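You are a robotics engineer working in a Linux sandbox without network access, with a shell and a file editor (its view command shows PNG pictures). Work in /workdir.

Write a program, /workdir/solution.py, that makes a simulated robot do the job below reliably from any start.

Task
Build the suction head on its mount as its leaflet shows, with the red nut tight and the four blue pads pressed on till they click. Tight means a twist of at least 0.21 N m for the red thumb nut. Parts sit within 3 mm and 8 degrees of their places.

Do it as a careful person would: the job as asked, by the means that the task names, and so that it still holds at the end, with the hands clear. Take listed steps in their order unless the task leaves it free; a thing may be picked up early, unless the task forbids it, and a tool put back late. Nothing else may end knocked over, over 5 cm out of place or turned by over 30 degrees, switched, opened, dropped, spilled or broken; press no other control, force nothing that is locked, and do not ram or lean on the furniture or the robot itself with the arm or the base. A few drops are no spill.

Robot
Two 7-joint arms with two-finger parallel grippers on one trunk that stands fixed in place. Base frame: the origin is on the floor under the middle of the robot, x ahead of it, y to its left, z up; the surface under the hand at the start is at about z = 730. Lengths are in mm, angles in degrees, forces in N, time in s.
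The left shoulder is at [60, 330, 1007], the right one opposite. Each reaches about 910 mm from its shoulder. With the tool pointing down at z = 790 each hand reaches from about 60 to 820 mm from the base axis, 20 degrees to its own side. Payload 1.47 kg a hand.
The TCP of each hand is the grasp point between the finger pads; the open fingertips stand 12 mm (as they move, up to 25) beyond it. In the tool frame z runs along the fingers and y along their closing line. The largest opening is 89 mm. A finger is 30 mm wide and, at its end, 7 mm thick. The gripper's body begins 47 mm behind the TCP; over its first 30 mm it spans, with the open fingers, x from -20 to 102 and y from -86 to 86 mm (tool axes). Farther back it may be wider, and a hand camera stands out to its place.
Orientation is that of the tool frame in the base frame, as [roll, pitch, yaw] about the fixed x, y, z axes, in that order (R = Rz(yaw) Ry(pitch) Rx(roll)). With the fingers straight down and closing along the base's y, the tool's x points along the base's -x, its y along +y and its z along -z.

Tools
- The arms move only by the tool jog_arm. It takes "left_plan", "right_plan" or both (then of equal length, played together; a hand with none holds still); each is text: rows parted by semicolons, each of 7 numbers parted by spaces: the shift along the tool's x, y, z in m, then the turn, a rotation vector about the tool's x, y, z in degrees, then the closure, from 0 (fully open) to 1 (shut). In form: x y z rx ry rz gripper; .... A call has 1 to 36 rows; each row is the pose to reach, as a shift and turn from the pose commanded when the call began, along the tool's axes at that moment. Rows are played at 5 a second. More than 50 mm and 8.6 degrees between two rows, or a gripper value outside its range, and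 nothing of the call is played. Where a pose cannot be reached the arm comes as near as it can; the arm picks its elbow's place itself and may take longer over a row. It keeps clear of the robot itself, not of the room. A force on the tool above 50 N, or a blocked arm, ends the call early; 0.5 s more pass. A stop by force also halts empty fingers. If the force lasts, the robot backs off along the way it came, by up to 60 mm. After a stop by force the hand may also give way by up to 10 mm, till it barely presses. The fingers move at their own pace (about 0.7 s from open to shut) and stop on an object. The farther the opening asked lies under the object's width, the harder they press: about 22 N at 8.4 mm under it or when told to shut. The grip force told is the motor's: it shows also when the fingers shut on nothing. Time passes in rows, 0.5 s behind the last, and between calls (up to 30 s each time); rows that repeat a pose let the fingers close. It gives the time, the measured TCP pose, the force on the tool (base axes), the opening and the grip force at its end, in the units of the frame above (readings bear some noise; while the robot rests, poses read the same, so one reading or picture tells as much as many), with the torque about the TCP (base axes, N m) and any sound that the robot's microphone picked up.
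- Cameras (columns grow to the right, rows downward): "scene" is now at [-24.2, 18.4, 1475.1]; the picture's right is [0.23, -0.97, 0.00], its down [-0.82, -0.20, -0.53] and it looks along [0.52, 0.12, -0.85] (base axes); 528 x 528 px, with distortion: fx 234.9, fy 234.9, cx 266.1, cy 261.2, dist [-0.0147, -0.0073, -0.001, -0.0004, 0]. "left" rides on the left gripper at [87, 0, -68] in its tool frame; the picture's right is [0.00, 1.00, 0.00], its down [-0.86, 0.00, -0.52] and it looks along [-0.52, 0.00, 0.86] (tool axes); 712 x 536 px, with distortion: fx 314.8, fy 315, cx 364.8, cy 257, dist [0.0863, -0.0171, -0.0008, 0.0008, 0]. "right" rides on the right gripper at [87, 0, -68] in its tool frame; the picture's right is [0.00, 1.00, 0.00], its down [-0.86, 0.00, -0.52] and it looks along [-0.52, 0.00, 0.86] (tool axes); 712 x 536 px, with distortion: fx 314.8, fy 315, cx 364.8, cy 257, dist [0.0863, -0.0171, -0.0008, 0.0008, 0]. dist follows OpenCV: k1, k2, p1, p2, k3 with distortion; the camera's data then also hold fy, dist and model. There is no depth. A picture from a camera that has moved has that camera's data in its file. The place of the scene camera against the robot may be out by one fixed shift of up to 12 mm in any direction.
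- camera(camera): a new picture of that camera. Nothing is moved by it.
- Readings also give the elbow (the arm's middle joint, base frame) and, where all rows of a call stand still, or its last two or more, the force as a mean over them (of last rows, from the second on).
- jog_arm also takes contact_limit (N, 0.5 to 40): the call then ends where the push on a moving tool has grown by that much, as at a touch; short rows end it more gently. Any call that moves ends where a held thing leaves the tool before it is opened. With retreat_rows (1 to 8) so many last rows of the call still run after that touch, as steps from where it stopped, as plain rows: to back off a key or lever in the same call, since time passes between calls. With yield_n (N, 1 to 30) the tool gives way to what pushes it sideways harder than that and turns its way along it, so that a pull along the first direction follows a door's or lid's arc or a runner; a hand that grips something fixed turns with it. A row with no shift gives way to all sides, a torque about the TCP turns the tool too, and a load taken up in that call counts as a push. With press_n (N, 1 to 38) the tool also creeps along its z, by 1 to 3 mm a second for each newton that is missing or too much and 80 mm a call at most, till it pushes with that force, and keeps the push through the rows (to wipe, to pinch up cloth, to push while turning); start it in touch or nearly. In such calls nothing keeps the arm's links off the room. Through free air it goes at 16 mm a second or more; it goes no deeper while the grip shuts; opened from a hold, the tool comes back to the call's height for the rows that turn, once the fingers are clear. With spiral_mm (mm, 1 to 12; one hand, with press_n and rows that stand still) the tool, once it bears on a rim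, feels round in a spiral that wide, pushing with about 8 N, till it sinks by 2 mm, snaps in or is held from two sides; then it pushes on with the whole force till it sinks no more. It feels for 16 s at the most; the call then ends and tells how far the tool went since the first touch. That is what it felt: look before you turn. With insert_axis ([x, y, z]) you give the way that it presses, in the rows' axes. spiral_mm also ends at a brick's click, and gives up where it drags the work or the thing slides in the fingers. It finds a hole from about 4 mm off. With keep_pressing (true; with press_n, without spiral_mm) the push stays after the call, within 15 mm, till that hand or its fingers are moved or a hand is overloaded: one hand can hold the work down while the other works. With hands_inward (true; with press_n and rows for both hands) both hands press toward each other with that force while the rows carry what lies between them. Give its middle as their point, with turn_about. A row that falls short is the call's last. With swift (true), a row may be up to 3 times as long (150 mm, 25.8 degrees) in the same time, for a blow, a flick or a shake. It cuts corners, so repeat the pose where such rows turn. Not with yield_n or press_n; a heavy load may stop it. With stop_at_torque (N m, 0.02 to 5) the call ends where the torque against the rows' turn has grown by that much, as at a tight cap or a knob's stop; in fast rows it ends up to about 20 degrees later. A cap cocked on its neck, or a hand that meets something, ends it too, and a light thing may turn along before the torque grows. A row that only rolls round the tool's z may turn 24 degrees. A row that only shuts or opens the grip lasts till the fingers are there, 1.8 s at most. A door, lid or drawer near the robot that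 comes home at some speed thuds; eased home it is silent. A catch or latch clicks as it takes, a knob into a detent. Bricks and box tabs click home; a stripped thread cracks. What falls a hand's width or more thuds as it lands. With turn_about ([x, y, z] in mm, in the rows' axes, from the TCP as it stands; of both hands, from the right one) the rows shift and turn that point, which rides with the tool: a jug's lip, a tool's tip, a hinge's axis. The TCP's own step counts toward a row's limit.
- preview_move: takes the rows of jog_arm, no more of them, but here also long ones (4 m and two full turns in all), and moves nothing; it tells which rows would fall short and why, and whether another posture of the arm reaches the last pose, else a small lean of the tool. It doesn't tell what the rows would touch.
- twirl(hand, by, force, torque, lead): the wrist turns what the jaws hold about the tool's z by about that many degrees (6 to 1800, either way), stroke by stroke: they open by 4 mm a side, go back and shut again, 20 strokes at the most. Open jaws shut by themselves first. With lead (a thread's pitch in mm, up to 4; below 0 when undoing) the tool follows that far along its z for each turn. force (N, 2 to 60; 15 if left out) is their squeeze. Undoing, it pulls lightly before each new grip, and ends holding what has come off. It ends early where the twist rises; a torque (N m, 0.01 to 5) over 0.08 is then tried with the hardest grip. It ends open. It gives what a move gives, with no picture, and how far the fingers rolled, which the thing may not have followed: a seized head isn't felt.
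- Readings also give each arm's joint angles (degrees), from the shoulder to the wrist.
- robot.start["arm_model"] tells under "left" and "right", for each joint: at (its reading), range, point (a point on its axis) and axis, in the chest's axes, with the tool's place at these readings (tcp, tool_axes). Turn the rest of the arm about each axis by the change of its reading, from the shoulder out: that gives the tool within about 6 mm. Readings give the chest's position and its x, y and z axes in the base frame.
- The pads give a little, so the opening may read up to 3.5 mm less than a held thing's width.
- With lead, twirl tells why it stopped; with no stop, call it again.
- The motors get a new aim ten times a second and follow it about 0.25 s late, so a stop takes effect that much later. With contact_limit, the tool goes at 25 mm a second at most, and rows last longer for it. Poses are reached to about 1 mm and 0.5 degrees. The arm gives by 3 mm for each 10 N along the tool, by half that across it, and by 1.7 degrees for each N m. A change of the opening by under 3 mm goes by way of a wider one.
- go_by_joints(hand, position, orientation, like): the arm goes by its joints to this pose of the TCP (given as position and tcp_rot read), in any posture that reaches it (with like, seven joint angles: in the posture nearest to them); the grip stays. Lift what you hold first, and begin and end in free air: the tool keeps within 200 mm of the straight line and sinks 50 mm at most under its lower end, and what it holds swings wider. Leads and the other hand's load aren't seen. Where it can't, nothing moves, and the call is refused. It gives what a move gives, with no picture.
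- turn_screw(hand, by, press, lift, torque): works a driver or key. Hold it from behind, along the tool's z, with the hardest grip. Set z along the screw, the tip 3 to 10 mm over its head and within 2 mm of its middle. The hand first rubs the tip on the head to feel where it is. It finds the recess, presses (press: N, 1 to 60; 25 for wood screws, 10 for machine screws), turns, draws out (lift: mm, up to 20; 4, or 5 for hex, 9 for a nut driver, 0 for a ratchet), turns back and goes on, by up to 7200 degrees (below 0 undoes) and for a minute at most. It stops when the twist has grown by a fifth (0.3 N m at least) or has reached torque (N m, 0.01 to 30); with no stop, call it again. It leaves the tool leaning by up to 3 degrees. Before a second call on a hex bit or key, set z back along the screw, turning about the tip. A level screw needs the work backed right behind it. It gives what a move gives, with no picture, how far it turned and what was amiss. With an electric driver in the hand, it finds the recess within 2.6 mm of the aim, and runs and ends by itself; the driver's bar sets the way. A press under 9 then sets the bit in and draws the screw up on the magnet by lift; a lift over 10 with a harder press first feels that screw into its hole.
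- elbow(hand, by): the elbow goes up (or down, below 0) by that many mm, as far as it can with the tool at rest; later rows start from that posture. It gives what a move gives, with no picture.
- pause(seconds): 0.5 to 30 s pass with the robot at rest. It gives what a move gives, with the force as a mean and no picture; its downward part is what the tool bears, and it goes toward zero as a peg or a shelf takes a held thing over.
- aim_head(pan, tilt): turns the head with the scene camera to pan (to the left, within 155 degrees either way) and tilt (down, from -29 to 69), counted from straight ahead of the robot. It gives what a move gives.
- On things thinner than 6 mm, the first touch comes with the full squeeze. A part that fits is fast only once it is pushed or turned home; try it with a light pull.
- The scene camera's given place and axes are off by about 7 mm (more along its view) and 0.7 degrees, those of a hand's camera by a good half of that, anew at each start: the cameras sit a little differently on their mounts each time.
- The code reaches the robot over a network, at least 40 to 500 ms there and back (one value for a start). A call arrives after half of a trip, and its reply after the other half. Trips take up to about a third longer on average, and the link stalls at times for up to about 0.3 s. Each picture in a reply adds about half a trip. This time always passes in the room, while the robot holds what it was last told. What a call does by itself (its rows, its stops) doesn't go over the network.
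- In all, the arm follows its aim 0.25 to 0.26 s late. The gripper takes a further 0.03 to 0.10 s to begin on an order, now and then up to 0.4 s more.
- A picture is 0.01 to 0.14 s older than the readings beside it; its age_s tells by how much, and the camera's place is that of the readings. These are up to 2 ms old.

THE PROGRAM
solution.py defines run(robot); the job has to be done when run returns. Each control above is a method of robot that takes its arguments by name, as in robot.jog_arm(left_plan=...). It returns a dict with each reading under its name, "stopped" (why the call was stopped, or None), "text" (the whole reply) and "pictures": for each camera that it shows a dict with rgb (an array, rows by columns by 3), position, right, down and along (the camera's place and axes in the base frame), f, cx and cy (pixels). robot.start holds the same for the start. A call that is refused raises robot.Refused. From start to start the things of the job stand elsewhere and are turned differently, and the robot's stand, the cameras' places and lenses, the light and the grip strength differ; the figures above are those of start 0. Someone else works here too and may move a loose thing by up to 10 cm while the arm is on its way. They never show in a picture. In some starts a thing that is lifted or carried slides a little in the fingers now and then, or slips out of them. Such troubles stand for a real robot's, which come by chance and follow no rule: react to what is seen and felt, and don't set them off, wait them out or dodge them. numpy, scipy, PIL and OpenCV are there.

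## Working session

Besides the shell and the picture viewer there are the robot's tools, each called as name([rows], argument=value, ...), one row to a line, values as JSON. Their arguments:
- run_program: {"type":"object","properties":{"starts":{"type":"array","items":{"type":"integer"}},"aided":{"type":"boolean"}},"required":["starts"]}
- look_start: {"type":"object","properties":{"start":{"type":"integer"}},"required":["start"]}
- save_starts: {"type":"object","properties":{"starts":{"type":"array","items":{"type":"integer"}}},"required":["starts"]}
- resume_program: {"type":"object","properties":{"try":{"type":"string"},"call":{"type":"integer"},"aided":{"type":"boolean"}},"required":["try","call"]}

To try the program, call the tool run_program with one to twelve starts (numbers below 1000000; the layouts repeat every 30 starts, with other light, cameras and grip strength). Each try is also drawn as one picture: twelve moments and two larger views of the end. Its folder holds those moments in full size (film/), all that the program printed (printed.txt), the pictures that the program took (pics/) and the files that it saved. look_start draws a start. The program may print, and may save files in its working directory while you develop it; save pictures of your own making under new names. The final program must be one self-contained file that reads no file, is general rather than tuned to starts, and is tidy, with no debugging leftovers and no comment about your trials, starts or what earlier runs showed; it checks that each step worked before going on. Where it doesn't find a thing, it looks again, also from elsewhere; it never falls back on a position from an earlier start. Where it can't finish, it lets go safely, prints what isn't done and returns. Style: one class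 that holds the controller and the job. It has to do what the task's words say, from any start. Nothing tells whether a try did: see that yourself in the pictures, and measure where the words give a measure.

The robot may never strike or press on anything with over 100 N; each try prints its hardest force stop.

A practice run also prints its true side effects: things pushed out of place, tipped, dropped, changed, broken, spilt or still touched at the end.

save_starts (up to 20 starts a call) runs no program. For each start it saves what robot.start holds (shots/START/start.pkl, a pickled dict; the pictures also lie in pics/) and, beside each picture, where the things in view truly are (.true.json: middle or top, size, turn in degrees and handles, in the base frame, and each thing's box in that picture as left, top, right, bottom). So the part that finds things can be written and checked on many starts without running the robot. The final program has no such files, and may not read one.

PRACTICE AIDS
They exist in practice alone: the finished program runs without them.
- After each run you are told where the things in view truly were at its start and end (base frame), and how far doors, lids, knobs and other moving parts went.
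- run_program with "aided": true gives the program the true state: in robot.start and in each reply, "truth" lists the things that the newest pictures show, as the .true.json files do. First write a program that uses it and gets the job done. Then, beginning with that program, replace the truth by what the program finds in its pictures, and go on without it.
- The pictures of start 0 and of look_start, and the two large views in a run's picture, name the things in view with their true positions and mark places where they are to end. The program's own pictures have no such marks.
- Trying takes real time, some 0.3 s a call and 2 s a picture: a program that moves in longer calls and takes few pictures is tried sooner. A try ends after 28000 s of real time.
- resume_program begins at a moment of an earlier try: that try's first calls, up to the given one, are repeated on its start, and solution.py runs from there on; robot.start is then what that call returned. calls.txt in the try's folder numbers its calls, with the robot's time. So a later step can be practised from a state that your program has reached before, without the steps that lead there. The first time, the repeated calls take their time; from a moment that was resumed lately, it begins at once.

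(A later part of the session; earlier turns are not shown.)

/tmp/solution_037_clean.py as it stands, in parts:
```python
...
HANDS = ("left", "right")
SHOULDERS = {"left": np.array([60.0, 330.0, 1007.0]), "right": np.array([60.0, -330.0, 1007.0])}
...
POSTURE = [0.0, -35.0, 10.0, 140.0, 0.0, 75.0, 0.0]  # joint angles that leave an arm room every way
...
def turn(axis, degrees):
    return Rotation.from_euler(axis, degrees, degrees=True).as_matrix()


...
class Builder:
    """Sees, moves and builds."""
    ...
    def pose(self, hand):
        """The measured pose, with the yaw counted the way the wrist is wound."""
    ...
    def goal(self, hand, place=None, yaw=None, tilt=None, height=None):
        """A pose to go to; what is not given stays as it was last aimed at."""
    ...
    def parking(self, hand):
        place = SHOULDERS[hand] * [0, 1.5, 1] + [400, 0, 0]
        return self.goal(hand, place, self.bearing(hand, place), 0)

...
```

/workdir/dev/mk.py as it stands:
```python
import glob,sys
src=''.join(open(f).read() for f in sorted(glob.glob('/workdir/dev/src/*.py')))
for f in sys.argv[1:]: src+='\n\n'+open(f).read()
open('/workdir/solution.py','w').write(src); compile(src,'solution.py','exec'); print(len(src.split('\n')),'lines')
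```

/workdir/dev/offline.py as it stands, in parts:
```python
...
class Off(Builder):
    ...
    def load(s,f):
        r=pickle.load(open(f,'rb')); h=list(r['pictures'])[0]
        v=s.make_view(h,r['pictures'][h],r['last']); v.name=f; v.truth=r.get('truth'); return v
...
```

```bash
cd /workdir && cat dev/t_resume.py dev/t_unwind.py dev/kin.py | cut -c1-240 && sed -n 100,137p runs/037_start336/calls.txt | tr '\n' ';' && cat runs/037_start336/printed.txt | head -30 && grep -E "STEP|##|SETDOWN|CONFIRM" runs/038_start336/log.txt | cut -c1-200
```

```text
class Resumed(Debug):
    def __init__(s,robot,f,upto):
        super().__init__(robot); r=pickle.load(open(f,'rb'))
        s.cameras={k:Record(**c) for k,c in r['cams'].items()}
        for k,v in r['mem'].items(): setattr(s,k,v)
        s.held=None; s.aims={h:s.pose(h) for h in HANDS}; s.openings={h:s.state[h+'_grip_width'] for h in HANDS}
        s.area=cv2.convexHull(np.array([p.place[:2]+d for p in [s.mount,*s.parts] for d in circle(80,0,6)[:,:2]],np.float32)); s.first=True; s.upto=upto
    def build_step(s):
        if s.first: s.first=False; raise Setback('resumed')
        if len(s.built)>=s.upto: raise RuntimeError('enough')
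        super().build_step()
def run(robot):
    global PATIENCE; PATIENCE=4
    b=Resumed(robot,SAVED,UPTO)
    try: b.build()
    except Exception: log('## CRASH',traceback.format_exc()[-300:])
    print(''.join(l[:200]+('' if len(l)<=200 else '\n') for l in open('log.txt') if l.startswith(('##','INS','HOLD','  File')) or 'Error' in l))
def run(robot):
    np.set_printoptions(precision=0,suppress=True,linewidth=200)
    b=Builder.__new__(Builder); b.robot=robot; b.state=robot.start
    b.cameras={h:Record(error=np.zeros(7)) for h in HANDS}; b.aims={h:b.pose(h) for h in HANDS}; b.openings={h:89 for h in HANDS}; b.held=None; b.clicked=False; b.blocked=[]
    for h in HANDS:
        print(h,b.state[h+'_position'],b.state[h+'_joint angles'])
        for place in (np.array(b.state[h+'_position']),b.parking(h).place,b.parking(h).place+UP*80,b.parking(h).place+[100,0,100]):
            g=b.goal(h,place,b.bearing(h,place),0)
            t=b.state['t']
            try:
                b.state=robot.go_by_joints(hand=h,position=[float(x) for x in place],orientation=[float(x) for x in Rotation.from_matrix(g.axes).as_euler('xyz',degrees=True)],like=[-15,-20,-10,130,-4,70,3])
                print(place,'OK',b.state['t']-t,b.state[h+'_position'],b.state[h+'_joint angles'],b.state['stopped'],[l for l in b.state['text'].split('\n') if not l.startswith(('left_','right_','chest','head','t:'))]); break
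            except robot.Refused as e: print(place,'refused',e)
import sys,glob,time,numpy as np
sys.path.insert(0,'/workdir/dev')
from layouts import layout
np.set_printoptions(precision=1,suppress=True,linewidth=190)
exec(compile(''.join(open(f).read() for f in sorted(glob.glob('/workdir/dev/src/*.py'))),'src','exec'))
class Rob:
    class Refused(Exception): pass
    def twirl(s,**k): return dict(s.b.state,text='torque asked')
class Kin(Builder):
    def __init__(s,i):
        M,P,T=layout(i); s.i=i; s.notes=[]
        s.robot=Rob(); s.robot.b=s; s.shapes=None
        s.P={h:Record(hand=h,place=np.array([466,460. if h=='left' else -18,1000]),yaw=170.,tilt=0.,axes=tool_axes(170,0)) for h in HANDS}
        s.state={h+k:v for h in HANDS for k,v in (('_grip_width',89),('_contact_force',[0,0,0]))}
        s.aims={h:s.pose(h) for h in HANDS}; s.openings={h:89 for h in HANDS}
        s.mount=s.leaflet=s.held=s.area=s.retreat=None; s.mounts={}; s.parts=[]; s.built=[]; s.overview=[]; s.boards=np.zeros((0,3)); s.blocked=[]; s.placed=s.clicked=False; s.recovered=0
        s.M=M; s.T=T; s.true=[]
        half={'coupling':43,'seal':2.4,'filter':15,'sleeve':15,'cross':11,'nut':7.3,'pad':13.5}
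        for k,c,y,t in P:
            p=Record(kind=k,place=c-UP*half[k],axes=turn('z',y))
            p.place[2]=min(TABLE+RESTS.get(k,np.zeros(1)),key=lambda z:abs(z-p.place[2]))
            if t>170: p.axes=turn('x',180); p.place[2]=757
            s.true.append(p)
        s.worst=99
    def pose(s,h): p=s.P[h]; return Record(hand=h,place=p.place.copy(),yaw=p.yaw,tilt=p.tilt,axes=p.axes)
    def move(s,*goals,step=None,opening=None,hold=1,limit=None):
        for g in goals:
            s.aims[g.hand]=g; a=s.P[g.hand]; pl=g.place.copy(); stop=False
            if opening is not None: s.openings[g.hand]=opening
            if limit and limit<=4 and s.held:
                c=s.carried(); z=s.lowest(Record(kind=c.kind,place=pl+g.axes@s.held.offset,axes=c.axes))
                t=s.seated(len(s.built)); floor=t.place[2]+THREAD*(t.kind=='nut') if s.apart(c,t)<5 else TABLE
                if z<floor: pl[2]+=floor-z; stop=True; s.clicked=True
            st=s.stretch(g.hand,pl,g.axes); wr=g.yaw-s.bearing(g.hand,pl)
            if st>628 or abs(wr)>140: s.notes.append(f'stretch{st:.0f}/wr{wr:.0f}')
            if s.mount is not None:
                for u in np.linspace(.1,1,10):
                    ax=tool_axes(a.yaw+u*(g.yaw-a.yaw),a.tilt+u*(g.tilt-a.tilt)); q=a.place+u*(pl-a.place)
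                    w=s.held.width if s.held else s.openings[g.hand]
                    pts=s.gripper(w,w)@ax.T+q
                    r=s.before_leaflet(pts).min()
                    if r<3: s.notes.append(f'leaflet{r:.0f}@{len(s.built)}'); break
            s.P[g.hand]=Record(hand=g.hand,place=pl,yaw=g.yaw,tilt=g.tilt,axes=g.axes)
        return stop
    def grip(s,h,o):
        s.openings[h]=o; return s.span(s.cur) if o==0 else o
    def pick(s,part,goal):
        s.cur=part; s.notes.append(f"{part.kind[:3]}:{goal.hand[0]}{'' if goal.tilt==0 else '/t%.0f'%goal.tilt}"); return super().pick(part,goal)
    def set_down(s):
        p=super().set_down(); s.notes.append(f'>{p.place[0]:.0f},{p.place[1]:.0f}'); return p
    def look(s,h): return None
    cameras={h:Record(place=np.array([86.6,0,-67.3]),error=np.zeros(7)) for h in HANDS}
    def fit(s,parts,*a,**k):
        for p in parts: p.score=p.shown=1
    def check_hold(s): return None
    def survey(s,sideways=0):
        for h in HANDS: s.move(s.goal(h,[600,175*(1 if h=='left' else -1),1010],0,17))
        if s.mount is None:
            s.mount=Record(kind='mount',place=np.r_[s.M,TABLE],axes=turn('z',90)); s.parts=s.true
            L=[t for t in s.T if 'leaflet' in t['name']]
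            if L:
                away=turn('z',L[0]['yaw']+90)[:,0]; s.leaflet=Record(away=away,along=np.cross(UP,away),ends=(-225,225),foot=np.r_[L[0]['centre'][:2],TABLE]-away*96)
            else: s.leaflet=Record(away=np.array([1,0,0.]),along=np.array([0,1,0.]),ends=(-225,225),foot=s.mount.place+[180,0,0])
            B=[]
            for t in s.T:
                if 'board' in t['name'] and t['name'].split()[0] in ('pad','seal'):
                    B+=[np.r_[(t['centre']+turn('z',t['yaw'])@[x,y,0])[:2],738] for x in np.arange(-.5,.51,.04)*t['size'][0] for y in np.arange(-.5,.51,.2)*t['size'][1]]
            s.boards=np.array(B).reshape(-1,3)
            s.boards=np.array([b for b in s.boards if not any(p.place[2]>735 and np.linalg.norm((p.place-b)[:2])<1 for p in s.parts)]).reshape(-1,3)
    def confirm(s,part,hand,yaw):
        s.travel(s.within_reach(hand, np.r_[s.middle(part)[:2], TRAVEL], yaw, 0), opening=GRIPS[part.kind][0] + 18); return True
    def inspect(s): s.hover(s.working_hand(),s.aims[s.working_hand()].yaw); return Record(gap=0)
    def from_above(s,view,centre,half,scale=1.5):
        t=np.arange(-half,half+.1,scale); pl=centre+np.dstack([*np.meshgrid(t,t,indexing='ij'),np.zeros((len(t),)*2)])
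        v=np.ones((len(t),)*2,bool); v[0]=v[-1]=v[:,0]=v[:,-1]=False
        return np.zeros((len(t),len(t),3)),v,pl
    def free_spots(s,near): s.overview=[Record(hand='x')]; r=super().free_spots(near); s.overview=[]; return r
    def say(s,t): s.notes.append('['+t+']')
for i in map(int,sys.argv[1:]) if sys.argv[1:] else range(30):
    k=Kin(i); t=time.time(); k.build(); print(i,f'{time.time()-t:.1f}s',' '.join(k.notes).replace('The suction head is built.','OK')[:420])
100 241.0 s camera;101 244.4 s jog_arm;102 245.7 s jog_arm;103 246.9 s jog_arm;104 248.2 s jog_arm;105 249.4 s jog_arm;106 253.0 s jog_arm;107 254.6 s jog_arm;108 256.1 s jog_arm;109 257.6 s jog_arm;110 259.0 s jog_arm;111 259.4 s camera;112 263.3 s jog_arm;113 263.7 s camera;114 268.2 s jog_arm;115 272.1 s jog_arm;116 275.2 s jog_arm;117 276.5 s jog_arm;118 277.7 s jog_arm;119 279.0 s jog_arm;120 280.7 s jog_arm;121 282.7 s jog_arm;122 284.6 s jog_arm;123 288.3 s jog_arm;124 288.7 s camera;125 292.1 s jog_arm;126 293.4 s jog_arm;127 294.7 s jog_arm;128 298.1 s jog_arm;129 299.8 s jog_arm;130 301.2 s jog_arm;131 302.5 s jog_arm;132 304.0 s jog_arm;133 304.4 s camera;134 308.8 s jog_arm;135 309.1 s camera;136 315.9 s jog_arm;137 319.0 s jog_arm;Setback: the fingers did not close on the pad
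Setback: the left arm fell short of its goal
Setback: the left arm fell short of its goal
Setback: it found no way there; nothing moved
Setback: it found no way there; nothing moved
Setback: it found no way there; nothing moved
Setback: it found no way there; nothing moved
Setback: it found no way there; nothing moved
Setback: it found no way there; nothing moved
Setback: it found no way there; nothing moved
Setback: it found no way there; nothing moved
Setback: it found no way there; nothing moved
Not done: cross, nut, pad, pad, pad, pad
STEP 0 coupling t 96.7
CONFIRM True coupling [358.46  12.91 729.89] yaw 0.1 lean 0.0 s0.87 -> coupling [358.38  13.21 729.89] yaw 0.1 lean 0.0 s0.87 [([359.0, 13.0, 773.0], -151.0, 0)] 11
STEP 1 seal t 142.0
CONFIRM True seal [453.84 110.66 745.6 ] yaw 0.0 lean 0.0 s0.91 -> seal [454.13 110.52 745.8 ] yaw 0.0 lean 0.0 s0.91 [([454.0, 111.0, 748.0], -91.0, 0)] 10
STEP 2 filter t 183.4
CONFIRM True filter [675.6   65.08 730.13] yaw 4.3 lean 0.0 s0.97 -> filter [675.48  64.87 730.  ] yaw 0.0 lean 0.0 s0.97 [([676.0, 65.0, 745.0], 8.0, 0)] 9
STEP 3 sleeve t 231.0
CONFIRM True sleeve [583.84 159.48 729.88] yaw -0.0 lean 0.0 s0.96 -> sleeve [583.91 159.54 730.  ] yaw -0.0 lean 0.0 s0.96 [([584.0, 160.0, 745.0], -52.0, 0)] 8
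STEP 4 seal t 273.7
CONFIRM True seal [456.06 200.27 745.96] yaw 0.0 lean 0.0 s0.74 -> seal [456.09 200.19 745.81] yaw 0.0 lean 0.0 s0.74 [([456.0, 200.0, 748.0], -91.0, 0)] 7
STEP 5 cross t 311.2
CONFIRM True pad [520.43 -30.38 729.96] yaw -0.0 lean 0.0 s0.93 -> pad [520.6  -30.16 730.  ] yaw -0.0 lean 0.0 s0.93 [([521.0, -30.0, 743.0], 21.0, 0)] 6
SETDOWN pad [434.72  12.71 730.  ] yaw -74.8 lean 0.0 s-1.00
CONFIRM True nut [702.48 -22.23 730.12] yaw -0.0 lean 0.0 s0.93 -> nut [702.3  -22.5  730.11] yaw -0.0 lean 0.0 s0.93 [([702.0, -22.0, 737.0], -162.0, 0)] 6
SETDOWN nut [ 585.09 -166.95  730.  ] yaw -4.7 lean 0.0 s-1.00
CONFIRM True cross [ 650.15 -260.47  730.05] yaw -1.8 lean 0.0 s0.99 -> cross [ 650.19 -260.53  729.98] yaw -1.9 lean 0.0 s0.99 [([650.0, -260.0, 741.0], -2.0, 0)] 6
## t403 step5 Setback: the fingers met something on the way to the cross
STEP 5 cross t 422.1
CONFIRM True cross [ 606.47 -272.89  729.99] yaw 2.9 lean 0.0 s1.00 -> cross [ 606.24 -273.25  729.98] yaw 2.9 lean 0.0 s1.00 [([606.0, -273.0, 741.0], 3.0, 0)] 6
STEP 6 nut t 481.1
CONFIRM True nut [ 586.07 -167.5   730.  ] yaw 0.0 lean 0.0 s0.98 -> nut [ 585.62 -167.62  730.  ] yaw 0.0 lean 0.0 s0.98 [([586.0, -167.0, 737.0], -168.0, 0)] 5
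STEP 7 pad t 704.1
CONFIRM True pad [435.77  12.59 730.  ] yaw -0.0 lean 0.0 s0.95 -> pad [435.26  11.96 730.  ] yaw -0.0 lean 0.0 s0.95 [([436.0, 12.0, 743.0], -54.0, 0)] 4
STEP 8 pad t 745.9
CONFIRM True pad [ 536.15 -233.95  730.  ] yaw 0.0 lean 0.0 s1.00 -> pad [ 535.79 -234.27  730.  ] yaw 0.0 lean 0.0 s1.00 [([536.0, -234.0, 743.0], -88.0, 0)] 3
STEP 9 pad t 787.6
CONFIRM True pad [389.17 123.15 730.  ] yaw 0.0 lean 0.0 s1.00 -> pad [389.09 123.18 730.  ] yaw 0.0 lean 0.0 s1.00 [([389.0, 123.0, 743.0], 5.0, 0)] 2
STEP 10 pad t 829.3
CONFIRM True pad [ 393.9 -245.6  730. ] yaw 0.0 lean 0.0 s1.00 -> pad [ 393.7  -245.52  730.  ] yaw 0.0 lean 0.0 s1.00 [([394.0, -245.0, 743.0], -63.0, 0)] 1
## t875 step11 The suction head is built.
```

```bash
cd /workdir && cat > dev/t_probe.py <<'EOF'
def run(robot):
    np.set_printoptions(precision=0,suppress=True,linewidth=200)
    b=Builder.__new__(Builder); b.robot=robot; b.state=robot.start
    b.cameras={h:Record(error=np.zeros(7)) for h in HANDS}; b.aims={h:b.pose(h) for h in HANDS}; b.openings={h:0 for h in HANDS}; b.held=None; b.clicked=False; b.blocked=[]; b.cramped=set()
    def show(tag):
        p=b.pose('left'); print(tag,p.place,f'yaw {p.yaw:.0f} tilt {p.tilt:.0f}',b.state['left_joint angles'],'elbow',b.state['left_elbow'],b.state['left_grip_width'],[l[:300] for l in b.state.get('text','').split('\n') if not l.startswith(('left_','right_','chest','head','t:'))])
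    show('start'); print('right',b.state['right_position'],b.state['right_joint angles'])
    try: print([j['range'] for j in robot.start['arm_model']['left']['joints']])
    except Exception as e: print('no model',type(e))
    h='left'
    now=b.pose(h)
    bearing=np.clip(b.bearing(h,now.place),-30,30)
    for name,place,yaw in (('home',SHOULDERS[h]+330*turn('z',bearing)[:,0],bearing),('here',now.place,b.bearing(h,now.place)),('here same yaw',now.place,now.yaw),('far',SHOULDERS[h]+430*turn('z',bearing)[:,0],bearing),('ahead',SHOULDERS[h]+[380,0,0],0),('ahead up',SHOULDERS[h]+[380,0,120],0),('park',b.parking(h).place,b.parking(h).yaw)):
        g=b.goal(h,place,yaw,0)
        for like in (POSTURE,):
            try:
                kw={} if like is None else {'like':like}
                b.state=robot.go_by_joints(hand=h,position=[float(x) for x in place],orientation=[float(x) for x in Rotation.from_matrix(g.axes).as_euler('xyz',degrees=True)],**kw)
                show('OK '+name)
            except robot.Refused as e: print(name,place,'refused',e)
EOF
python3 dev/mk.py dev/t_probe.py; python3 - <<'EOF'
import pickle,glob
f=sorted(glob.glob('/workdir/shots/*/start.pkl'))[0]
s=pickle.load(open(f,'rb'))
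m=s['arm_model']['left']
print(type(m), m.keys() if isinstance(m,dict) else len(m))
print(m)
EOF
```

```text
1458 lines
<class 'dict'> dict_keys(['at', 'range', 'point', 'axis', 'slides', 'tcp', 'tool_axes'])
{'at': [-41.18, -9.83, 21.84, 122.24, 3.95, 66.94, 158.81], 'range': [[-175.0, 175.0], [-116.0, 118.0], [-175.0, 175.0], [-3.0, 181.0], [-175.0, 175.0], [-95.0, 178.0], [-175.0, 175.0]], 'point': [[60.0, 330.0, 0.0], [60.0, 330.0, 0.0], [22.4, 297.1, 288.7], [71.4, 314.0, 297.0], [395.4, 433.9, 234.0], [395.4, 433.9, 234.0], [466.2, 461.3, 137.0]], 'axis': [[0.0, 0.0, -1.0], [-0.6585, 0.7526, 0.0], [0.1284, 0.1124, -0.9853], [-0.3354, 0.9399, 0.0635], [-0.8579, -0.3326, 0.3917], [-0.3615, 0.9324, 0.0001], [0.0001, 0.0, 1.0]], 'slides': [False, False, False, False, False, False, False], 'tcp': [466.2, 461.4, -12.8], 'tool_axes': [[-1.0, 0.0, 0.0001], [0.0, 1.0, 0.0], [-0.0001, 0.0, -1.0]]}
```

resume_program(try="037_start336", call=191)

```text
start 336: the program ran to its end; ended at 448 s after 7 calls; force stops 0; side effects: sh pad3 is still touched; picture: runs/039_start336/film.png
truly, at the start (base frame, mm): black coupling middle [359.0, 13.0, 773.0], turned -151.0 degrees; orange seal middle [456.0, 201.0, 748.0], turned -91.0 degrees; orange seal middle [454.0, 111.0, 748.0], turned -91.0 degrees; white filter middle [676.0, 65.0, 745.0], turned 8.0 degrees; green filter sleeve middle [584.0, 160.0, 745.0], turned -52.0 degrees; silver cross middle [650.0, -260.0, 741.0], turned -2.0 degrees; red thumb nut middle [702.0, -22.0, 737.0], turned -162.0 degrees; blue suction pad middle [536.0, -234.0, 743.0], turned -88.0 degrees; blue suction pad middle [389.0, 123.0, 743.0], turned 5.0 degrees; blue suction pad middle [394.0, -245.0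, 743.0], turned -63.0 degrees; blue suction pad middle [521.0, -30.0, 743.0], turned 21.0 degrees; pad board middle [460.0, -157.0, 737.0], turned -90.0 degrees; dock sign middle [435.0, 390.0, 757.0], turned -90.0 degrees; black thumb nut middle [510.0, 352.0, 737.0], turned 90.0 degrees; seal board middle [455.0, 156.0, 741.0], turned -91.0 degrees; sign foot middle [435.0, 390.0, 739.0], turned -90.0 degrees
truly, at the end (base frame, mm): black coupling middle [595.0, -22.0, 785.0], turned -180.0 degrees; orange seal middle [596.0, -22.0, 799.0], turned -31.0 degrees; orange seal middle [595.0, -23.0, 764.0], turned -107.0 degrees; white filter middle [596.0, -21.0, 782.0], turned 4.0 degrees; green filter sleeve middle [596.0, -21.0, 782.0], turned -68.0 degrees; silver cross middle [650.0, -260.0, 741.0], turned -2.0 degrees; red thumb nut middle [586.0, -167.0, 737.0], turned 173.0 degrees; blue suction pad middle [536.0, -234.0, 743.0], turned -88.0 degrees; blue suction pad middle [389.0, 123.0, 743.0], turned 5.0 degrees; blue suction pad middle [394.0, -245.0, 743.0], turned -63.0 degrees; blue suction pad middle [361.0, 103.0, 973.0], turned 79.0 degrees; blue limit sensor middle [450.0, -474.0, 743.0], turned -96.0 degrees; black grip middle [445.0, -547.0, 743.0], turned 90.0 degrees; seal board middle [455.0, 156.0, 741.0], turned -91.0 degrees; yellow limit sensor middle [450.0, -400.0, 743.0], turned -84.0 degrees; white scale bar middle [530.0, -442.0, 737.0], turned -88.0 degrees
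start [368. 101. 987.] yaw -16 tilt -0 [168.2, -21.3, -116.8, 99.3, 160.0, -72.1, -139.6] elbow [196.2, 309.2, 1272.1] 28.7 ["left joints allow a turn about the tool's z of: [70.0, -320.0]"]
right [402.1, -496.7, 1005.4] [-44.6, -18.9, 16.4, 128.8, 5.6, 70.0, -5.2]
no model <class 'KeyError'>
home [ 346.  165. 1007.] refused it found no way there; nothing moved
here [368. 101. 987.] refused it found no way there; nothing moved
here same yaw [368. 101. 987.] refused it found no way there; nothing moved
far [ 432.  115. 1007.] refused it found no way there; nothing moved
ahead [ 440.  330. 1007.] refused it found no way there; nothing moved
ahead up [ 440.  330. 1127.] refused it found no way there; nothing moved
park [ 400.  495. 1007.] refused it found no way there; nothing moved
```

```bash
cd /workdir && cat > /tmp/j.py <<'EOF'
import pickle,glob,numpy as np,sys
from types import SimpleNamespace
np.set_printoptions(precision=0,suppress=True,linewidth=200)
A=[]
for d in sorted(glob.glob('runs/0[23]*')):
    for f in sorted(glob.glob(d+'/v*.pkl')):
        try: r=pickle.load(open(f,'rb'))
        except Exception as e: continue
        for h in r['pictures']:
            A.append((d[5:],f[-7:-4],h,np.array(r['last'][h+'_joint angles']),np.array(r['last'][h+'_position']),r['last'][h+'_tcp_rot']))
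J=np.array([a[3] for a in A]); print(len(J))
for q in (0,0.2,1,5,50,95,99,99.8,100): print(q,np.percentile(J,q,axis=0))
last=None;n=0
for a in A:
    j=a[3]
    if j[5]<15 or abs(j[4])>75 or abs(j[0])>110 or abs(j[2])>110:
        n+=1
        if a[0]!=last: print(a[0],a[1],a[2],j,a[4],a[5]); last=a[0]
print(n)
print('038')
for a in A:
    if a[0].startswith('038') and 125<int(a[1])<200: print(a[1:])
pickle.dump(A,open('/tmp/joints.pkl','wb'))
EOF
python3 /tmp/j.py; sed -n '/STEP 5/,/STEP 6/p' runs/038_start336/log.txt | grep -v seen | cut -c1-150 | head -50
```

```text
9592
0 [-155.  -95. -140.   27. -137.  -95. -161.]
0.2 [-136.  -84. -124.   57. -124.  -78. -131.]
1 [-126.  -79.  -96.   60.  -54.   34. -114.]
5 [-115.  -59.  -34.   76.  -39.   39.  -73.]
50 [  1.   2.  28. 117.  -6.  58.  19.]
95 [ 62.  51. 153. 152.  49.  77.  76.]
99 [116.  57. 160. 153.  63.  87. 118.]
99.8 [170.  66. 161. 158. 160.  93. 153.]
100 [173.  85. 171. 165. 176. 104. 175.]
021_start71 151 right [-114.   52.  158.  151.  -32.   70.   60.] [ 320. -178. 1009.] [-179.8, -16.7, 0.0]
021_start72 030 left [120.  30. -70. 126.  -4.  32.  75.] [430. -40. 875.] [179.9, -31.7, 15.8]
021_start76 250 right [-116.   50.  161.  151.  -30.   69.   59.] [ 320. -174. 1012.] [179.8, -17.0, -0.2]
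021_start89 216 right [-110.   52.  157.  150.  -34.   72.   62.] [ 319. -175. 1012.] [179.7, -16.8, 0.4]
022_start181 120 right [-72. -44. 124.  87.  38.  70. -54.] [292. 229. 890.] [179.9, 0.0, 100.0]
022_start182 339 right [-91. -45. 115.  87.  42.  75. -18.] [493.  78. 919.] [179.9, 0.0, 37.0]
022_start184 045 right [-115.   51.  160.  151.  -31.   70.   59.] [ 318. -175. 1009.] [179.8, -16.8, 0.2]
022_start190 037 left [ 159.  -45. -119.   89.  -41.   71.   28.] [607.  97. 891.] [-179.7, 0.3, -19.0]
022_start197 003 right [-115.   51.  160.  151.  -31.   70.   59.] [ 320. -175. 1011.] [-179.9, -16.8, 0.0]
022_start203 002 left [-115.   51.  160.  151.  -30.   69.   59.] [ 319.  174. 1010.] [179.9, -17.0, 0.0]
024_start220 057 right [-117.   51.  161.  151.  -30.   69.   58.] [ 320. -176. 1011.] [-179.9, -17.0, -0.1]
024_start226 189 right [-133.  -42.  133.   84.   32.   68.  -15.] [ 662. -190.  890.] [180.0, -0.2, 10.0]
024_start227 102 right [-113.  -45.  124.   85.   38.   70.  -24.] [600. -43. 892.] [-179.9, -0.3, 29.8]
024_start233 190 right [-126.  -37.  143.   85.   24.   66.   34.] [605. -47. 891.] [-179.9, 0.3, -20.2]
024_start238 421 right [116. -14. -93. 115. -32.  45.  40.] [ 599. -174. 1010.] [179.6, -23.9, 0.0]
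025_start240 051 right [-115.   51.  160.  151.  -30.   69.   59.] [ 319. -176. 1010.] [-179.9, -16.9, -0.3]
025_start260 058 right [-115.   51.  160.  151.  -31.   69.   60.] [ 320. -173. 1011.] [-179.9, -17.0, -0.3]
025_start261 002 left [-116.   51.  161.  151.  -30.   68.   58.] [ 320.  174. 1010.] [179.8, -17.0, -0.2]
025_start264 056 right [-116.   51.  160.  152.  -30.   69.   59.] [ 319. -177. 1009.] [-179.7, -17.0, -0.2]
025_start265 113 right [-88. -40. 119.  97.  38.  67. -40.] [473.  67. 889.] [179.9, 0.1, 59.9]
026_start240 056 right [-86. -36. 142.  87.  23.  64. -39.] [316. 221. 888.] [179.9, 0.1, 90.2]
026_start258 247 right [-93. -23. 118. 115.  25.  57. -32.] [495. -71. 890.] [-179.8, 0.1, 45.0]
026_start264 101 right [-115.   51.  160.  151.  -31.   69.   60.] [ 319. -175. 1010.] [179.9, -17.0, -0.1]
026_start267 047 right [-115.   51.  160.  151.  -31.   70.   59.] [ 319. -175. 1010.] [179.6, -17.0, 0.2]
026_start271 070 right [-115.   51.  160.  151.  -31.   69.   59.] [ 320. -174. 1009.] [-179.8, -16.9, 0.0]
026_start276 083 left [-109.  -55.  117.   74.   49.   78.    9.] [595. -22. 890.] [179.8, 0.0, -0.5]
026_start282 043 right [ 33.   8.  -0. 132. -49.  10.  60.] [509.  -6. 892.] [179.9, -34.0, 19.9]
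026_start289 336 left [ 53.   6.   1. 137. -98.  43. 135.] [443. -16. 890.] [179.8, -57.9, -1.7]
028_start302 234 right [-116.   51.  160.  151.  -31.   69.   59.] [ 320. -176. 1010.] [-179.8, -17.0, -0.3]
028_start312 003 right [-115.   51.  160.  151.  -31.   69.   59.] [ 320. -176. 1010.] [-179.8, -17.0, -0.2]
028_start314 223 right [-116.   51.  161.  151.  -30.   69.   59.] [ 319. -175. 1010.] [179.9, -17.2, -0.2]
028_start315 222 right [-116.  -36.  129.   89.   30.   69.  -22.] [595. -72. 920.] [-180.0, -0.4, 29.4]
028_start316 223 right [-133.  -43.  132.   83.   33.   69.  -16.] [ 662. -190.  890.] [-179.9, 0.2, 10.0]
028_start320 202 right [-93.  60. 146. 150. -45.  81.  73.] [ 320. -176. 1007.] [179.9, -16.9, -0.1]
028_start321 301 left [-16. -56.  92. 165.   7. -12.  68.] [330.  -1. 890.] [179.8, -60.0, -15.1]
030_start312 003 right [-115.   51.  160.  151.  -31.   69.   59.] [ 320. -175. 1011.] [-179.9, -16.9, 0.2]
030_start326 277 right [-98.  37. 122. 147. -36.  60.  30.] [ 377. -209.  895.] [179.8, -0.1, 20.3]
031_start300 048 right [-116.   50.  161.  151.  -30.   69.   59.] [ 320. -175. 1010.] [179.7, -17.1, -0.1]
031_start304 114 right [-114.   51.  159.  151.  -31.   69.   60.] [ 321. -173. 1010.] [-179.8, -16.9, -0.2]
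031_start309 074 right [  22.   21.   35.  122. -108.   44.  128.] [479. 102. 889.] [179.9, -58.0, 12.2]
031_start312 003 right [-115.   51.  160.  151.  -31.   69.   59.] [ 320. -175. 1010.] [-179.9, -17.0, 0.0]
031_start316 057 right [-117.   50.  161.  151.  -29.   69.   59.] [ 322. -174. 1010.] [179.9, -16.8, -0.5]
031_start321 232 right [-100.   56.  150.  150.  -40.   77.   68.] [ 321. -175. 1009.] [-179.9, -16.8, 0.0]
031_start324 055 right [-116.   50.  160.  151.  -30.   69.   59.] [ 322. -175. 1009.] [179.8, -16.9, -0.2]
031_start328 695 right [111. -15. -85. 118. -27.  42.  26.] [ 576. -130. 1010.] [-179.9, -23.7, 14.9]
032_start312 017 right [-88. -31. 113. 105.  32.  66. -82.] [495. -22. 919.] [-179.8, -0.3, 95.5]
034_start321 177 right [-82. -29. 112. 114.  31.  58.  17.] [468. -25. 887.] [179.9, -0.2, -1.5]
034_start327 138 right [-134.  -39.  133.   88.   30.   66.  -49.] [ 652. -211.  890.] [179.8, 0.1, 43.3]
034_start329 221 right [-91. -75.  69. 111.  79.  82. -27.] [ 599. -176. 1009.] [-179.7, -23.9, -0.1]
035_start312 003 right [-116.   51.  160.  151.  -30.   69.   59.] [ 320. -176. 1010.] [-179.8, -16.9, -0.1]
035_start321 268 right [-94. -26. 122. 110.  26.  58. -44.] [492. -33. 890.] [180.0, 0.2, 60.6]
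035_start327 157 right [-116.   51.  161.  151.  -30.   69.   59.] [ 319. -174. 1010.] [180.0, -17.0, -0.2]
036_start316 163 right [-117.   50.  161.  151.  -30.   69.   59.] [ 320. -174. 1010.] [179.9, -16.9, -0.3]
036_start321 331 right [-100.  -41.  118.   96.   39.   67.   -5.] [546. -21. 890.] [-179.8, 0.0, 13.7]
036_start324 330 right [-106.   54.  154.  150.  -37.   73.   65.] [ 321. -175. 1010.] [-180.0, -17.0, 0.1]
2073
038
('131', 'left', array([ 58.,  43., -37.,  76.,  26.,  69., -16.]), array([595., -22., 890.]), [179.9, -0.3, -35.1])
('138', 'left', array([ 58.,  43., -37.,  76.,  26.,  69., -15.]), array([595., -22., 890.]), [179.8, -0.1, -34.6])
('140', 'left', array([ 79.,  37., -53.,  94.,  32.,  64.,  48.]), array([521., -29., 888.]), [-179.9, -0.6, 29.9])
('147', 'left', array([ 79.,  37., -52.,  94.,  32.,  65.,  49.]), array([519., -30., 889.]), [179.8, 0.0, 30.2])
('156', 'left', array([ 48.,  51., -35.,  60.,  27.,  76., -23.]), array([651.,   3., 891.]), [-180.0, -0.1, -40.3])
('164', 'left', array([ 50.,  46., -34.,  74.,  34.,  53., -30.]), array([688., -11., 892.]), [-179.8, -16.3, -39.7])
('174', 'right', array([ -4.,  28.,  13.,  92.,  -7.,  60., -32.]), array([ 650., -260.,  890.]), [179.8, -0.1, 43.0])
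('183', 'left', array([ 57., -49., -15., 151., -26.,  67.,  55.]), array([ 322.,  176., 1010.]), [-179.9, -16.8, 0.2])
('184', 'right', array([  5., -54.,  25., 152.,  15.,  63.,  18.]), array([ 321., -176., 1013.]), [-179.8, -17.2, -0.1])
('186', 'left', array([ 59., -24., -31., 135., -26.,  53.,  42.]), array([ 458.,  173., 1009.]), [179.9, -17.3, -0.3])
('187', 'right', array([ -8., -23.,  28., 135.,   7.,  50.,  17.]), array([ 460., -174., 1009.]), [-179.9, -16.6, 0.0])
('189', 'left', array([ 58.,   1., -41., 117., -10.,  40.,  24.]), array([ 599.,  176., 1011.]), [179.8, -23.9, 0.2])
('190', 'right', array([-14.,   1.,  32., 117., -12.,  40.,  26.]), array([ 600., -174., 1010.]), [-179.9, -24.1, -0.1])
('193', 'right', array([-18.,  21.,  26., 105., -11.,  56.,  55.]), array([ 606., -274.,  889.]), [179.9, -0.1, -41.7])
STEP 5 cross t 311.2
139 jog l t316.0 at [521.1, -29.1, 888.1] err [ 0.7  1.3 -2. ] y30 t0 j7 48.3 F [0.5, 0.6, -0.6] w 46.4
140 camera left
CONFIRM True pad [520.43 -30.38 729.96] yaw -0.0 lean 0.0 s0.93 -> pad [520.6  -30.16 730.  ] yaw -0.0 lean 0.0 s0.93 [([521.0, -30.0, 743.0], 21.0, 0
141 jog l t322.3 at [519.1, -30.8, 815.5] err [-1.5 -0.6 -0.3] y30 t0 j7 45.6 F [0.1, -0.1, -0.5] w 46.4 lim6
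142 jog l t325.4 at [520.8, -30.5, 769.9] err [ 0.2 -0.3  1.1] y30 t0 j7 43.3 F [0.2, -0.2, 0.3] w 46.4 lim6
143 jog l t326.9 at [521.2, -29.6, 766.1] err [0.6 0.6 0.3] y30 t0 j7 43.0 F [-0.1, -0.1, 0.4] w 46.4 lim6
144 jog l t328.6 at [521.1, -30.0, 766.4] err [-0.1 -0.4  0.3] y30 t0 j7 43.5 F [0.0, -0.3, 0.5] w 29.0
145 jog l t330.4 at [521.2, -29.5, 815.7] err [ 0.6  0.7 -0.1] y30 t0 j7 45.7 F [0.4, 0.8, 0.3] w 29.0
146 jog l t332.1 at [518.8, -30.5, 889.1] err [-2.4 -1.  -1. ] y30 t0 j7 48.8 F [0.4, -0.7, 0.2] w 29.0
147 camera left
HOLD pad [-0.58 -0.   36.29] -> [-1.85  0.12 37.01] tilt -0.1 score 0.91 mid [517.28 -31.62 865.48] [([518.0, -31.0, 867.0], 21.0, 0)]
148 jog l t337.0 at [438.1, 13.0, 891.0] err [1.7 1.2 0.9] y-45 t-0 j7 -13.7 F [0.2, 0.1, 0.8] w 29.0
149 jog l t338.8 at [437.0, 13.6, 801.4] err [ 0.6  1.8 -0.7] y-45 t-0 j7 -21.4 F [0.1, 0.2, -0.3] w 29.0
150 jog l t341.1 at [436.3, 10.4, 772.9] err [-0.1 -1.4  0.8] y-45 t-0 j7 -23.5 F [0.5, 0.0, 0.2] w 29.0 lim5
151 jog l t343.0 at [436.1, 11.5, 766.3] err [-0.3 -0.3  3.2] y-45 t-0 j7 -24.0 F [-0.2, 1.0, -0.5] w 29.0 lim3 stopped in row 5 (left hand): the forc
152 jog l t344.7 at [436.1, 11.5, 766.3] err [0. 0. 0.] y-45 t-0 j7 -24.2 F [-0.4, -0.7, 0.0] w 43.5
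153 jog l t346.1 at [435.9, 10.8, 789.8] err [-0.2 -0.7 -1.5] y-45 t-0 j7 -21.2 F [-1.1, -0.5, 0.0] w 43.5
SETDOWN pad [434.72  12.71 730.  ] yaw -74.8 lean 0.0 s-1.00
154 jog l t348.1 at [435.7, 12.9, 890.0] err [-0.2  2.1 -0.1] y-45 t-0 j7 -12.7 F [0.4, -0.8, -0.7] w 43.5
155 jog l t350.7 at [650.7, 2.8, 891.2] err [ 0.8 -3.8  1.1] y-40 t0 j7 -23.3 F [0.1, -0.3, 0.3] w 48.8
156 camera left
CONFIRM True nut [702.48 -22.23 730.12] yaw -0.0 lean 0.0 s0.93 -> nut [702.3  -22.5  730.11] yaw -0.0 lean 0.0 s0.93 [([702.0, -22.0, 737.0], -162.0,
157 jog l t353.8 at [685.6, -9.2, 889.3] err [-2.1  1.1 -0.8] y-40 t16 j7 -30.4 F [0.0, -0.1, 0.4] w 48.8
158 jog l t358.1 at [689.6, -10.1, 807.7] err [1.9 0.2 0.1] y-40 t16 j7 -32.9 F [0.5, 0.6, -0.6] w 48.8 lim6
159 jog l t361.1 at [698.5, -19.7, 763.3] err [ 0.2 -0.6  0.8] y-40 t16 j7 -34.1 F [-0.1, 0.5, -0.7] w 48.8 lim6
160 jog l t362.4 at [698.2, -19.5, 758.5] err [-0.1 -0.4 -1. ] y-40 t16 j7 -33.6 F [0.0, 0.1, 0.6] w 48.8 lim6
161 jog l t364.1 at [697.7, -19.5, 759.1] err [-0.5  0.   0.6] y-40 t16 j7 -33.8 F [0.5, 0.6, 0.5] w 31.9
162 jog l t366.1 at [688.0, -9.5, 806.8] err [ 0.3  0.8 -0.8] y-40 t16 j7 -33.8 F [0.0, 0.2, -1.0] w 31.9
163 jog l t367.8 at [688.3, -10.9, 892.1] err [ 0.3 -1.4  2. ] y-40 t16 j7 -29.5 F [-0.2, 0.0, -0.1] w 31.9
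164 camera left
HOLD nut [-2.62 -0.   29.27] -> [-4.68  0.3  29.96] tilt 15.3 score 1.00 mid [691.07 -13.48 869.26] [([692.0, -14.0, 870.0], -162.0, 1)]
165 jog l t371.6 at [581.4, -162.0, 888.7] err [-1.4  2.3 -1.4] y-45 t15 j7 -17.9 F [-0.4, -0.3, 0.0] w 31.9
166 jog l t373.6 at [583.1, -166.1, 794.7] err [ 0.3 -1.8 -0.6] y-45 t15 j7 -19.7 F [0.7, 0.3, 0.3] w 31.9
167 jog l t375.9 at [582.7, -164.2, 764.8] err [-0.1  0.1 -0.5] y-45 t15 j7 -20.5 F [1.0, 0.4, 0.1] w 31.9 lim5
168 jog l t377.9 at [582.9, -164.3, 759.1] err [0.1 0.  2.8] y-45 t15 j7 -20.6 F [0.7, -0.1, 0.7] w 31.9 lim3 stopped in row 6 (left hand): the force 
169 jog l t379.5 at [582.9, -164.3, 759.1] err [0. 0. 0.] y-45 t15 j7 -20.6 F [0.3, 1.2, -0.2] w 46.9
170 jog l t381.0 at [582.5, -163.7, 784.5] err [-0.4  0.6  0.4] y-45 t15 j7 -20.0 F [-0.4, -0.2, -0.4] w 46.9
SETDOWN nut [ 585.09 -166.95  730.  ] yaw -4.7 lean 0.0 s-1.00
171 jog l t382.7 at [583.6, -162.2, 891.0] err [1.1 1.5 0.9] y-45 t15 j7 -16.2 F [0.7, -0.3, 0.7] w 46.9
172 jog l t388.0 at [398.8, 493.2, 1005.2] err [-1.2 -1.8 -1.9] y26 t0 j7 30.2 F [0.7, -0.7, 0.1] w 46.9
173 jog r t391.9 at [650.3, -259.8, 890.5] err [0.1 0.7 0.6] y43 t0 j7 -31.7 F [0.2, -0.6, 0.1] w 78.7
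174 camera right
CONFIRM True cross [ 650.15 -260.47  730.05] yaw -1.8 lean 0.0 s0.99 -> cross [ 650.19 -260.53  729.98] yaw -1.9 lean 0.0 s0.99 [([650.0, -260.0, 741.
175 jog r t398.3 at [649.3, -261.3, 801.4] err [-0.9 -0.8 -1.3] y43 t0 j7 -30.7 F [0.2, -0.8, 0.8] w 78.7 lim6
176 jog r t401.4 at [650.7, -260.8, 757.6] err [ 0.5 -0.3  1.9] y43 t0 j7 -30.9 F [-0.4, -0.7, 1.6] w 78.7 lim6
177 jog r t402.9 at [650.1, -259.6, 757.0] err [-0.1  0.9  4.3] y43 t0 j7 -30.4 F [0.3, -0.8, 1.6] w 78.7 lim6 stopped in row 3 (right hand): the forc
## t403 step5 Setback: the fingers met something on the way to the cross
178 jog r t404.6 at [650.3, -259.3, 756.5] err [ 0.2  0.3 -0.5] y43 t0 j7 -29.8 F [0.0, -0.1, -0.7] w 86.8
179 jog r t406.5 at [651.4, -261.2, 802.3] err [ 1.2 -0.7 -0.4] y43 t0 j7 -31.1 F [0.7, 0.3, -0.3] w 86.8
```

```bash
cd /workdir && cat > /tmp/fk.py <<'EOF'
import pickle,glob,numpy as np
from scipy.spatial.transform import Rotation
np.set_printoptions(precision=0,suppress=True,linewidth=200)
S=[pickle.load(open(f,'rb')) for f in sorted(glob.glob('/workdir/shots/*/start.pkl'))[:30:3]]
print([k for k in S[0] if 'chest' in k])
for s in S: print(s['chest position'],s['chest axes'],s['left_tcp_rot'],s['right_tcp_rot'],np.round(s['arm_model']['right']['tool_axes'],2).ravel())
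s=S[0]
def fk(hand,joints):
    m=s['arm_model'][hand]
    place,axes=np.array(m['tcp']),np.array(m['tool_axes']).T
    for point,axis,change in list(zip(m['point'],m['axis'],np.subtract(joints,m['at'])))[::-1]:
        swing=Rotation.from_rotvec(np.multiply(axis,change),degrees=True).as_matrix()
        place,axes=point+swing@(place-point),swing@axes
    return place+s['chest position'],axes
A=pickle.load(open('/tmp/joints.pkl','rb'))
E=np.array([fk(a[2],a[3])[0]-a[4] for a in A[::20]]); print('fk err',np.abs(E).max(0))
P=np.array([0,-35,10,140,0,75,0.])
for h in ('left','right'): print(h,fk(h,P)[0],fk(h,P)[1].round(2).ravel()*100)
def path(h,j,two):
    legs=[j,np.r_[j[:4],P[4:]],P] if two else [j,P]
    return np.array([fk(h,a+u*(b-a))[0] for a,b in zip(legs,legs[1:]) for u in np.linspace(0,1,9)])
j=np.array([168.2,-21.3,-116.8,99.3,160.0,-72.1,-139.6])
print(path('left',j,1)); print(path('left',j,0))
for two in (0,1):
    W=[]
    for a in A:
        if a[4][2]>990 and a[4][0]<480 and (a[3][5]<15 or abs(a[3][0])>100 or abs(a[3][4])>70):
            if len(W)%1==0: p=path(a[2],a[3],two); W.append((p[:,2].min(),p[:,0].max(),p[:,0].min(),(p[:,1]*(1 if a[2]=='left' else -1)).min(),(p[:,1]*(1 if a[2]=='left' else -1)).max()))
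            if len(W)>400: break
    W=np.array(W); print(two,len(W),W.min(0),W.max(0))
EOF
python3 /tmp/fk.py
```

```text
['chest position', 'chest axes']
[-0.2, 0.0, 1007.0] [[1.0, 0.0, 0.0], [0.0, 1.0, 0.0], [0.0, 0.0, 1.0]] [180.0, 0.0, -180.0] [-179.9, 0.1, 179.9] [-1.  0. -0.  0.  1. -0.  0. -0. -1.]
[0.2, 0.0, 1007.1] [[1.0, 0.0004, 0.0], [-0.0004, 1.0, 0.0], [0.0, 0.0, 1.0]] [180.0, 0.0, -179.9] [-180.0, 0.0, 180.0] [-1. -0.  0. -0.  1.  0.  0.  0. -1.]
[0.1, 0.0, 1006.9] [[1.0, 0.0, 0.0], [0.0, 1.0, 0.0], [0.0, 0.0, 1.0]] [-180.0, 0.0, 180.0] [180.0, 0.0, -180.0] [-1. -0. -0. -0.  1. -0.  0. -0. -1.]
[0.0, 0.1, 1006.9] [[1.0, 0.0004, 0.0], [-0.0004, 1.0, 0.0], [0.0, 0.0, 1.0]] [180.0, 0.0, -179.9] [-180.0, 0.0, -180.0] [-1. -0. -0. -0.  1.  0.  0.  0. -1.]
[-0.0, -0.1, 1007.0] [[1.0, 0.0, 0.0], [0.0, 1.0, 0.0], [0.0, 0.0, 1.0]] [-180.0, 0.0, -180.0] [180.0, 0.0, -180.0] [-1.  0. -0.  0.  1. -0.  0. -0. -1.]
[0.2, -0.0, 1007.1] [[1.0, 0.0, 0.0], [0.0, 1.0, 0.0], [0.0, 0.0, 1.0]] [180.0, 0.0, -180.0] [-180.0, 0.0, -180.0] [-1.  0. -0.  0.  1. -0.  0. -0. -1.]
[0.1, 0.0, 1007.1] [[1.0, 0.0, 0.0], [0.0, 1.0, 0.0], [0.0, 0.0, 1.0]] [180.0, 0.0, -180.0] [-180.0, 0.0, -180.0] [-1. -0. -0. -0.  1.  0.  0.  0. -1.]
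[0.2, -0.1, 1007.2] [[1.0, 0.0004, 0.0], [-0.0004, 1.0, 0.0], [0.0, 0.0, 1.0]] [180.0, 0.0, 180.0] [180.0, 0.1, -180.0] [-1.  0. -0.  0.  1. -0.  0. -0. -1.]
[0.1, 0.1, 1007.0] [[1.0, 0.0004, 0.0], [-0.0004, 1.0, 0.0], [0.0, 0.0, 1.0]] [180.0, 0.0, -180.0] [-180.0, 0.0, 180.0] [-1. -0. -0. -0.  1. -0.  0. -0. -1.]
[0.1, 0.1, 1007.0] [[1.0, 0.0004, 0.0], [-0.0004, 1.0, 0.0], [0.0, 0.0, 1.0]] [-180.0, 0.0, -179.9] [180.0, 0.0, -180.0] [-1. -0.  0. -0.  1.  0.  0.  0. -1.]
fk err [1. 1. 1.]
left [ 358.  286. 1014.] [  99.  -14.    1.  -14.  -98.   10.   -1.  -10. -100.]
right [ 358. -286. 1014.] [  99.   14.    1.   14.  -98.  -10.   -1.   10. -100.]
[[ 368.  100.  987.]
 [ 485.   75.  990.]
 [ 576.   25. 1036.]
 [ 615.  -45. 1098.]
 [ 597. -119. 1145.]
 [ 537. -174. 1151.]
 [ 463. -187. 1114.]
 [ 406. -148. 1052.]
 [ 385.  -61.  996.]
 [ 385.  -61.  996.]
 [ 399.  -14. 1005.]
 [ 407.   32. 1023.]
 [ 408.   78. 1044.]
 [ 404.  122. 1060.]
 [ 395.  164. 1068.]
 [ 384.  202. 1063.]
 [ 372.  242. 1045.]
 [ 358.  286. 1014.]]
[[ 368.  100.  987.]
 [ 488.  128.  989.]
 [ 583.  150. 1045.]
 [ 628.  159. 1137.]
 [ 612.  150. 1222.]
 [ 554.  128. 1250.]
 [ 488.  120. 1199.]
 [ 428.  170. 1098.]
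 [ 358.  286. 1014.]]
0 401 [793. 358. 227.  89. 286.] [1011.  651.  358.  244.  340.]
1 401 [ 803.  358.  168. -113.  286.] [1011.  710.  358.  245.  444.]
```

```bash
cd /workdir && cat > /tmp/fk2.py <<'EOF'
exec(open('/tmp/fk.py').read().split("E=np.array")[0].replace('for s in S: print','for s in []: print'))
P=np.array([0,-35,10,140,0,75,0.])
def legs(j,e): return [j,np.r_[j[0],0,j[2],e,j[4:]],np.r_[0,0,10,e,P[4:]],P]
def path(h,j,e):
    L=legs(j,e)
    return np.array([fk(h,a+u*(b-a))[0] for a,b in zip(L,L[1:]) for u in np.linspace(0,1,7)])
j=np.array([168.2,-21.3,-116.8,99.3,160.0,-72.1,-139.6])
print(path('left',j,110))
rng=np.random.default_rng(0)
odd=[a for a in A if a[3][5]<25 or abs(a[3][0])>140 or abs(a[3][4])>70]; print(len(odd))
sel=odd[:250]+[A[i] for i in rng.choice(len(A),300)]
for e in (100,110):
    W=[]
    for a in sel:
        p=path(a[2],a[3],e); sg=1 if a[2]=='left' else -1
        low=p[p[:,2]-(a[4][2]-960 if a[4][2]<960 else 0)<1030]
        W.append((p[:,2].min()-min(a[4][2],960),p[7:,2].min(),p[:,0].max(),low[:,0].max()-max(a[4][0],500),p[:,0].min(),(p[:,1]*sg).min(),(p[:,1]*sg).max()))
    W=np.array(W); print(e,W.min(0),W.max(0))
    for k in (0,4,5): i=W[:,k].argmin(); print('  ',k,sel[i])
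    i=W[:,3].argmax(); print('  3',sel[i])
EOF
python3 /tmp/fk2.py
```

```text
['chest position', 'chest axes']
[[ 368.  100.  987.]
 [ 362.  105.  995.]
 [ 355.  110. 1002.]
 [ 349.  116. 1009.]
 [ 342.  122. 1015.]
 [ 336.  128. 1021.]
 [ 329.  134. 1026.]
 [ 329.  134. 1026.]
 [ 500.  136. 1067.]
 [ 609.  109. 1143.]
 [ 644.   63. 1182.]
 [ 626.   45. 1146.]
 [ 577.  106. 1063.]
 [ 508.  251. 1003.]
 [ 508.  251. 1003.]
 [ 483.  256. 1012.]
 [ 457.  261. 1018.]
 [ 432.  267. 1022.]
 [ 406.  273. 1022.]
 [ 382.  279. 1019.]
 [ 358.  286. 1014.]]
156
100 [  -1. 1014.  553. -214.  177. -315.  286.] [  53. 1014.  717.   44.  358.  243.  411.]
   0 ('022_start196', '055', 'left', array([ 52.,  45., -43.,  77.,  31.,  70.,   7.]), array([644.,  78., 889.]), [-179.8, 0.0, -0.3])
   4 ('028_start321', '301', 'left', array([-16., -56.,  92., 165.,   7., -12.,  68.]), array([330.,  -1., 890.]), [179.8, -60.0, -15.1])
   5 ('028_start321', '301', 'left', array([-16., -56.,  92., 165.,   7., -12.,  68.]), array([330.,  -1., 890.]), [179.8, -60.0, -15.1])
  3 ('025_start264', '321', 'left', array([   5.,   -1.,    5.,  140., -104.,   14.,  118.]), array([544., 233., 889.]), [179.8, -45.0, 9.6])
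110 [  -1.  999.  508. -211.  193. -303.  286.] [  43. 1003.  708.   69.  358.  251.  410.]
   0 ('022_start196', '055', 'left', array([ 52.,  45., -43.,  77.,  31.,  70.,   7.]), array([644.,  78., 889.]), [-179.8, 0.0, -0.3])
   4 ('028_start321', '301', 'left', array([-16., -56.,  92., 165.,   7., -12.,  68.]), array([330.,  -1., 890.]), [179.8, -60.0, -15.1])
   5 ('028_start321', '301', 'left', array([-16., -56.,  92., 165.,   7., -12.,  68.]), array([330.,  -1., 890.]), [179.8, -60.0, -15.1])
  3 ('034_start321', '444', 'right', array([ 16., -16.,  -1., 131., -13.,  53.,  46.]), array([ 494., -244., 1011.]), [-179.8, -16.8, -23.2])
```

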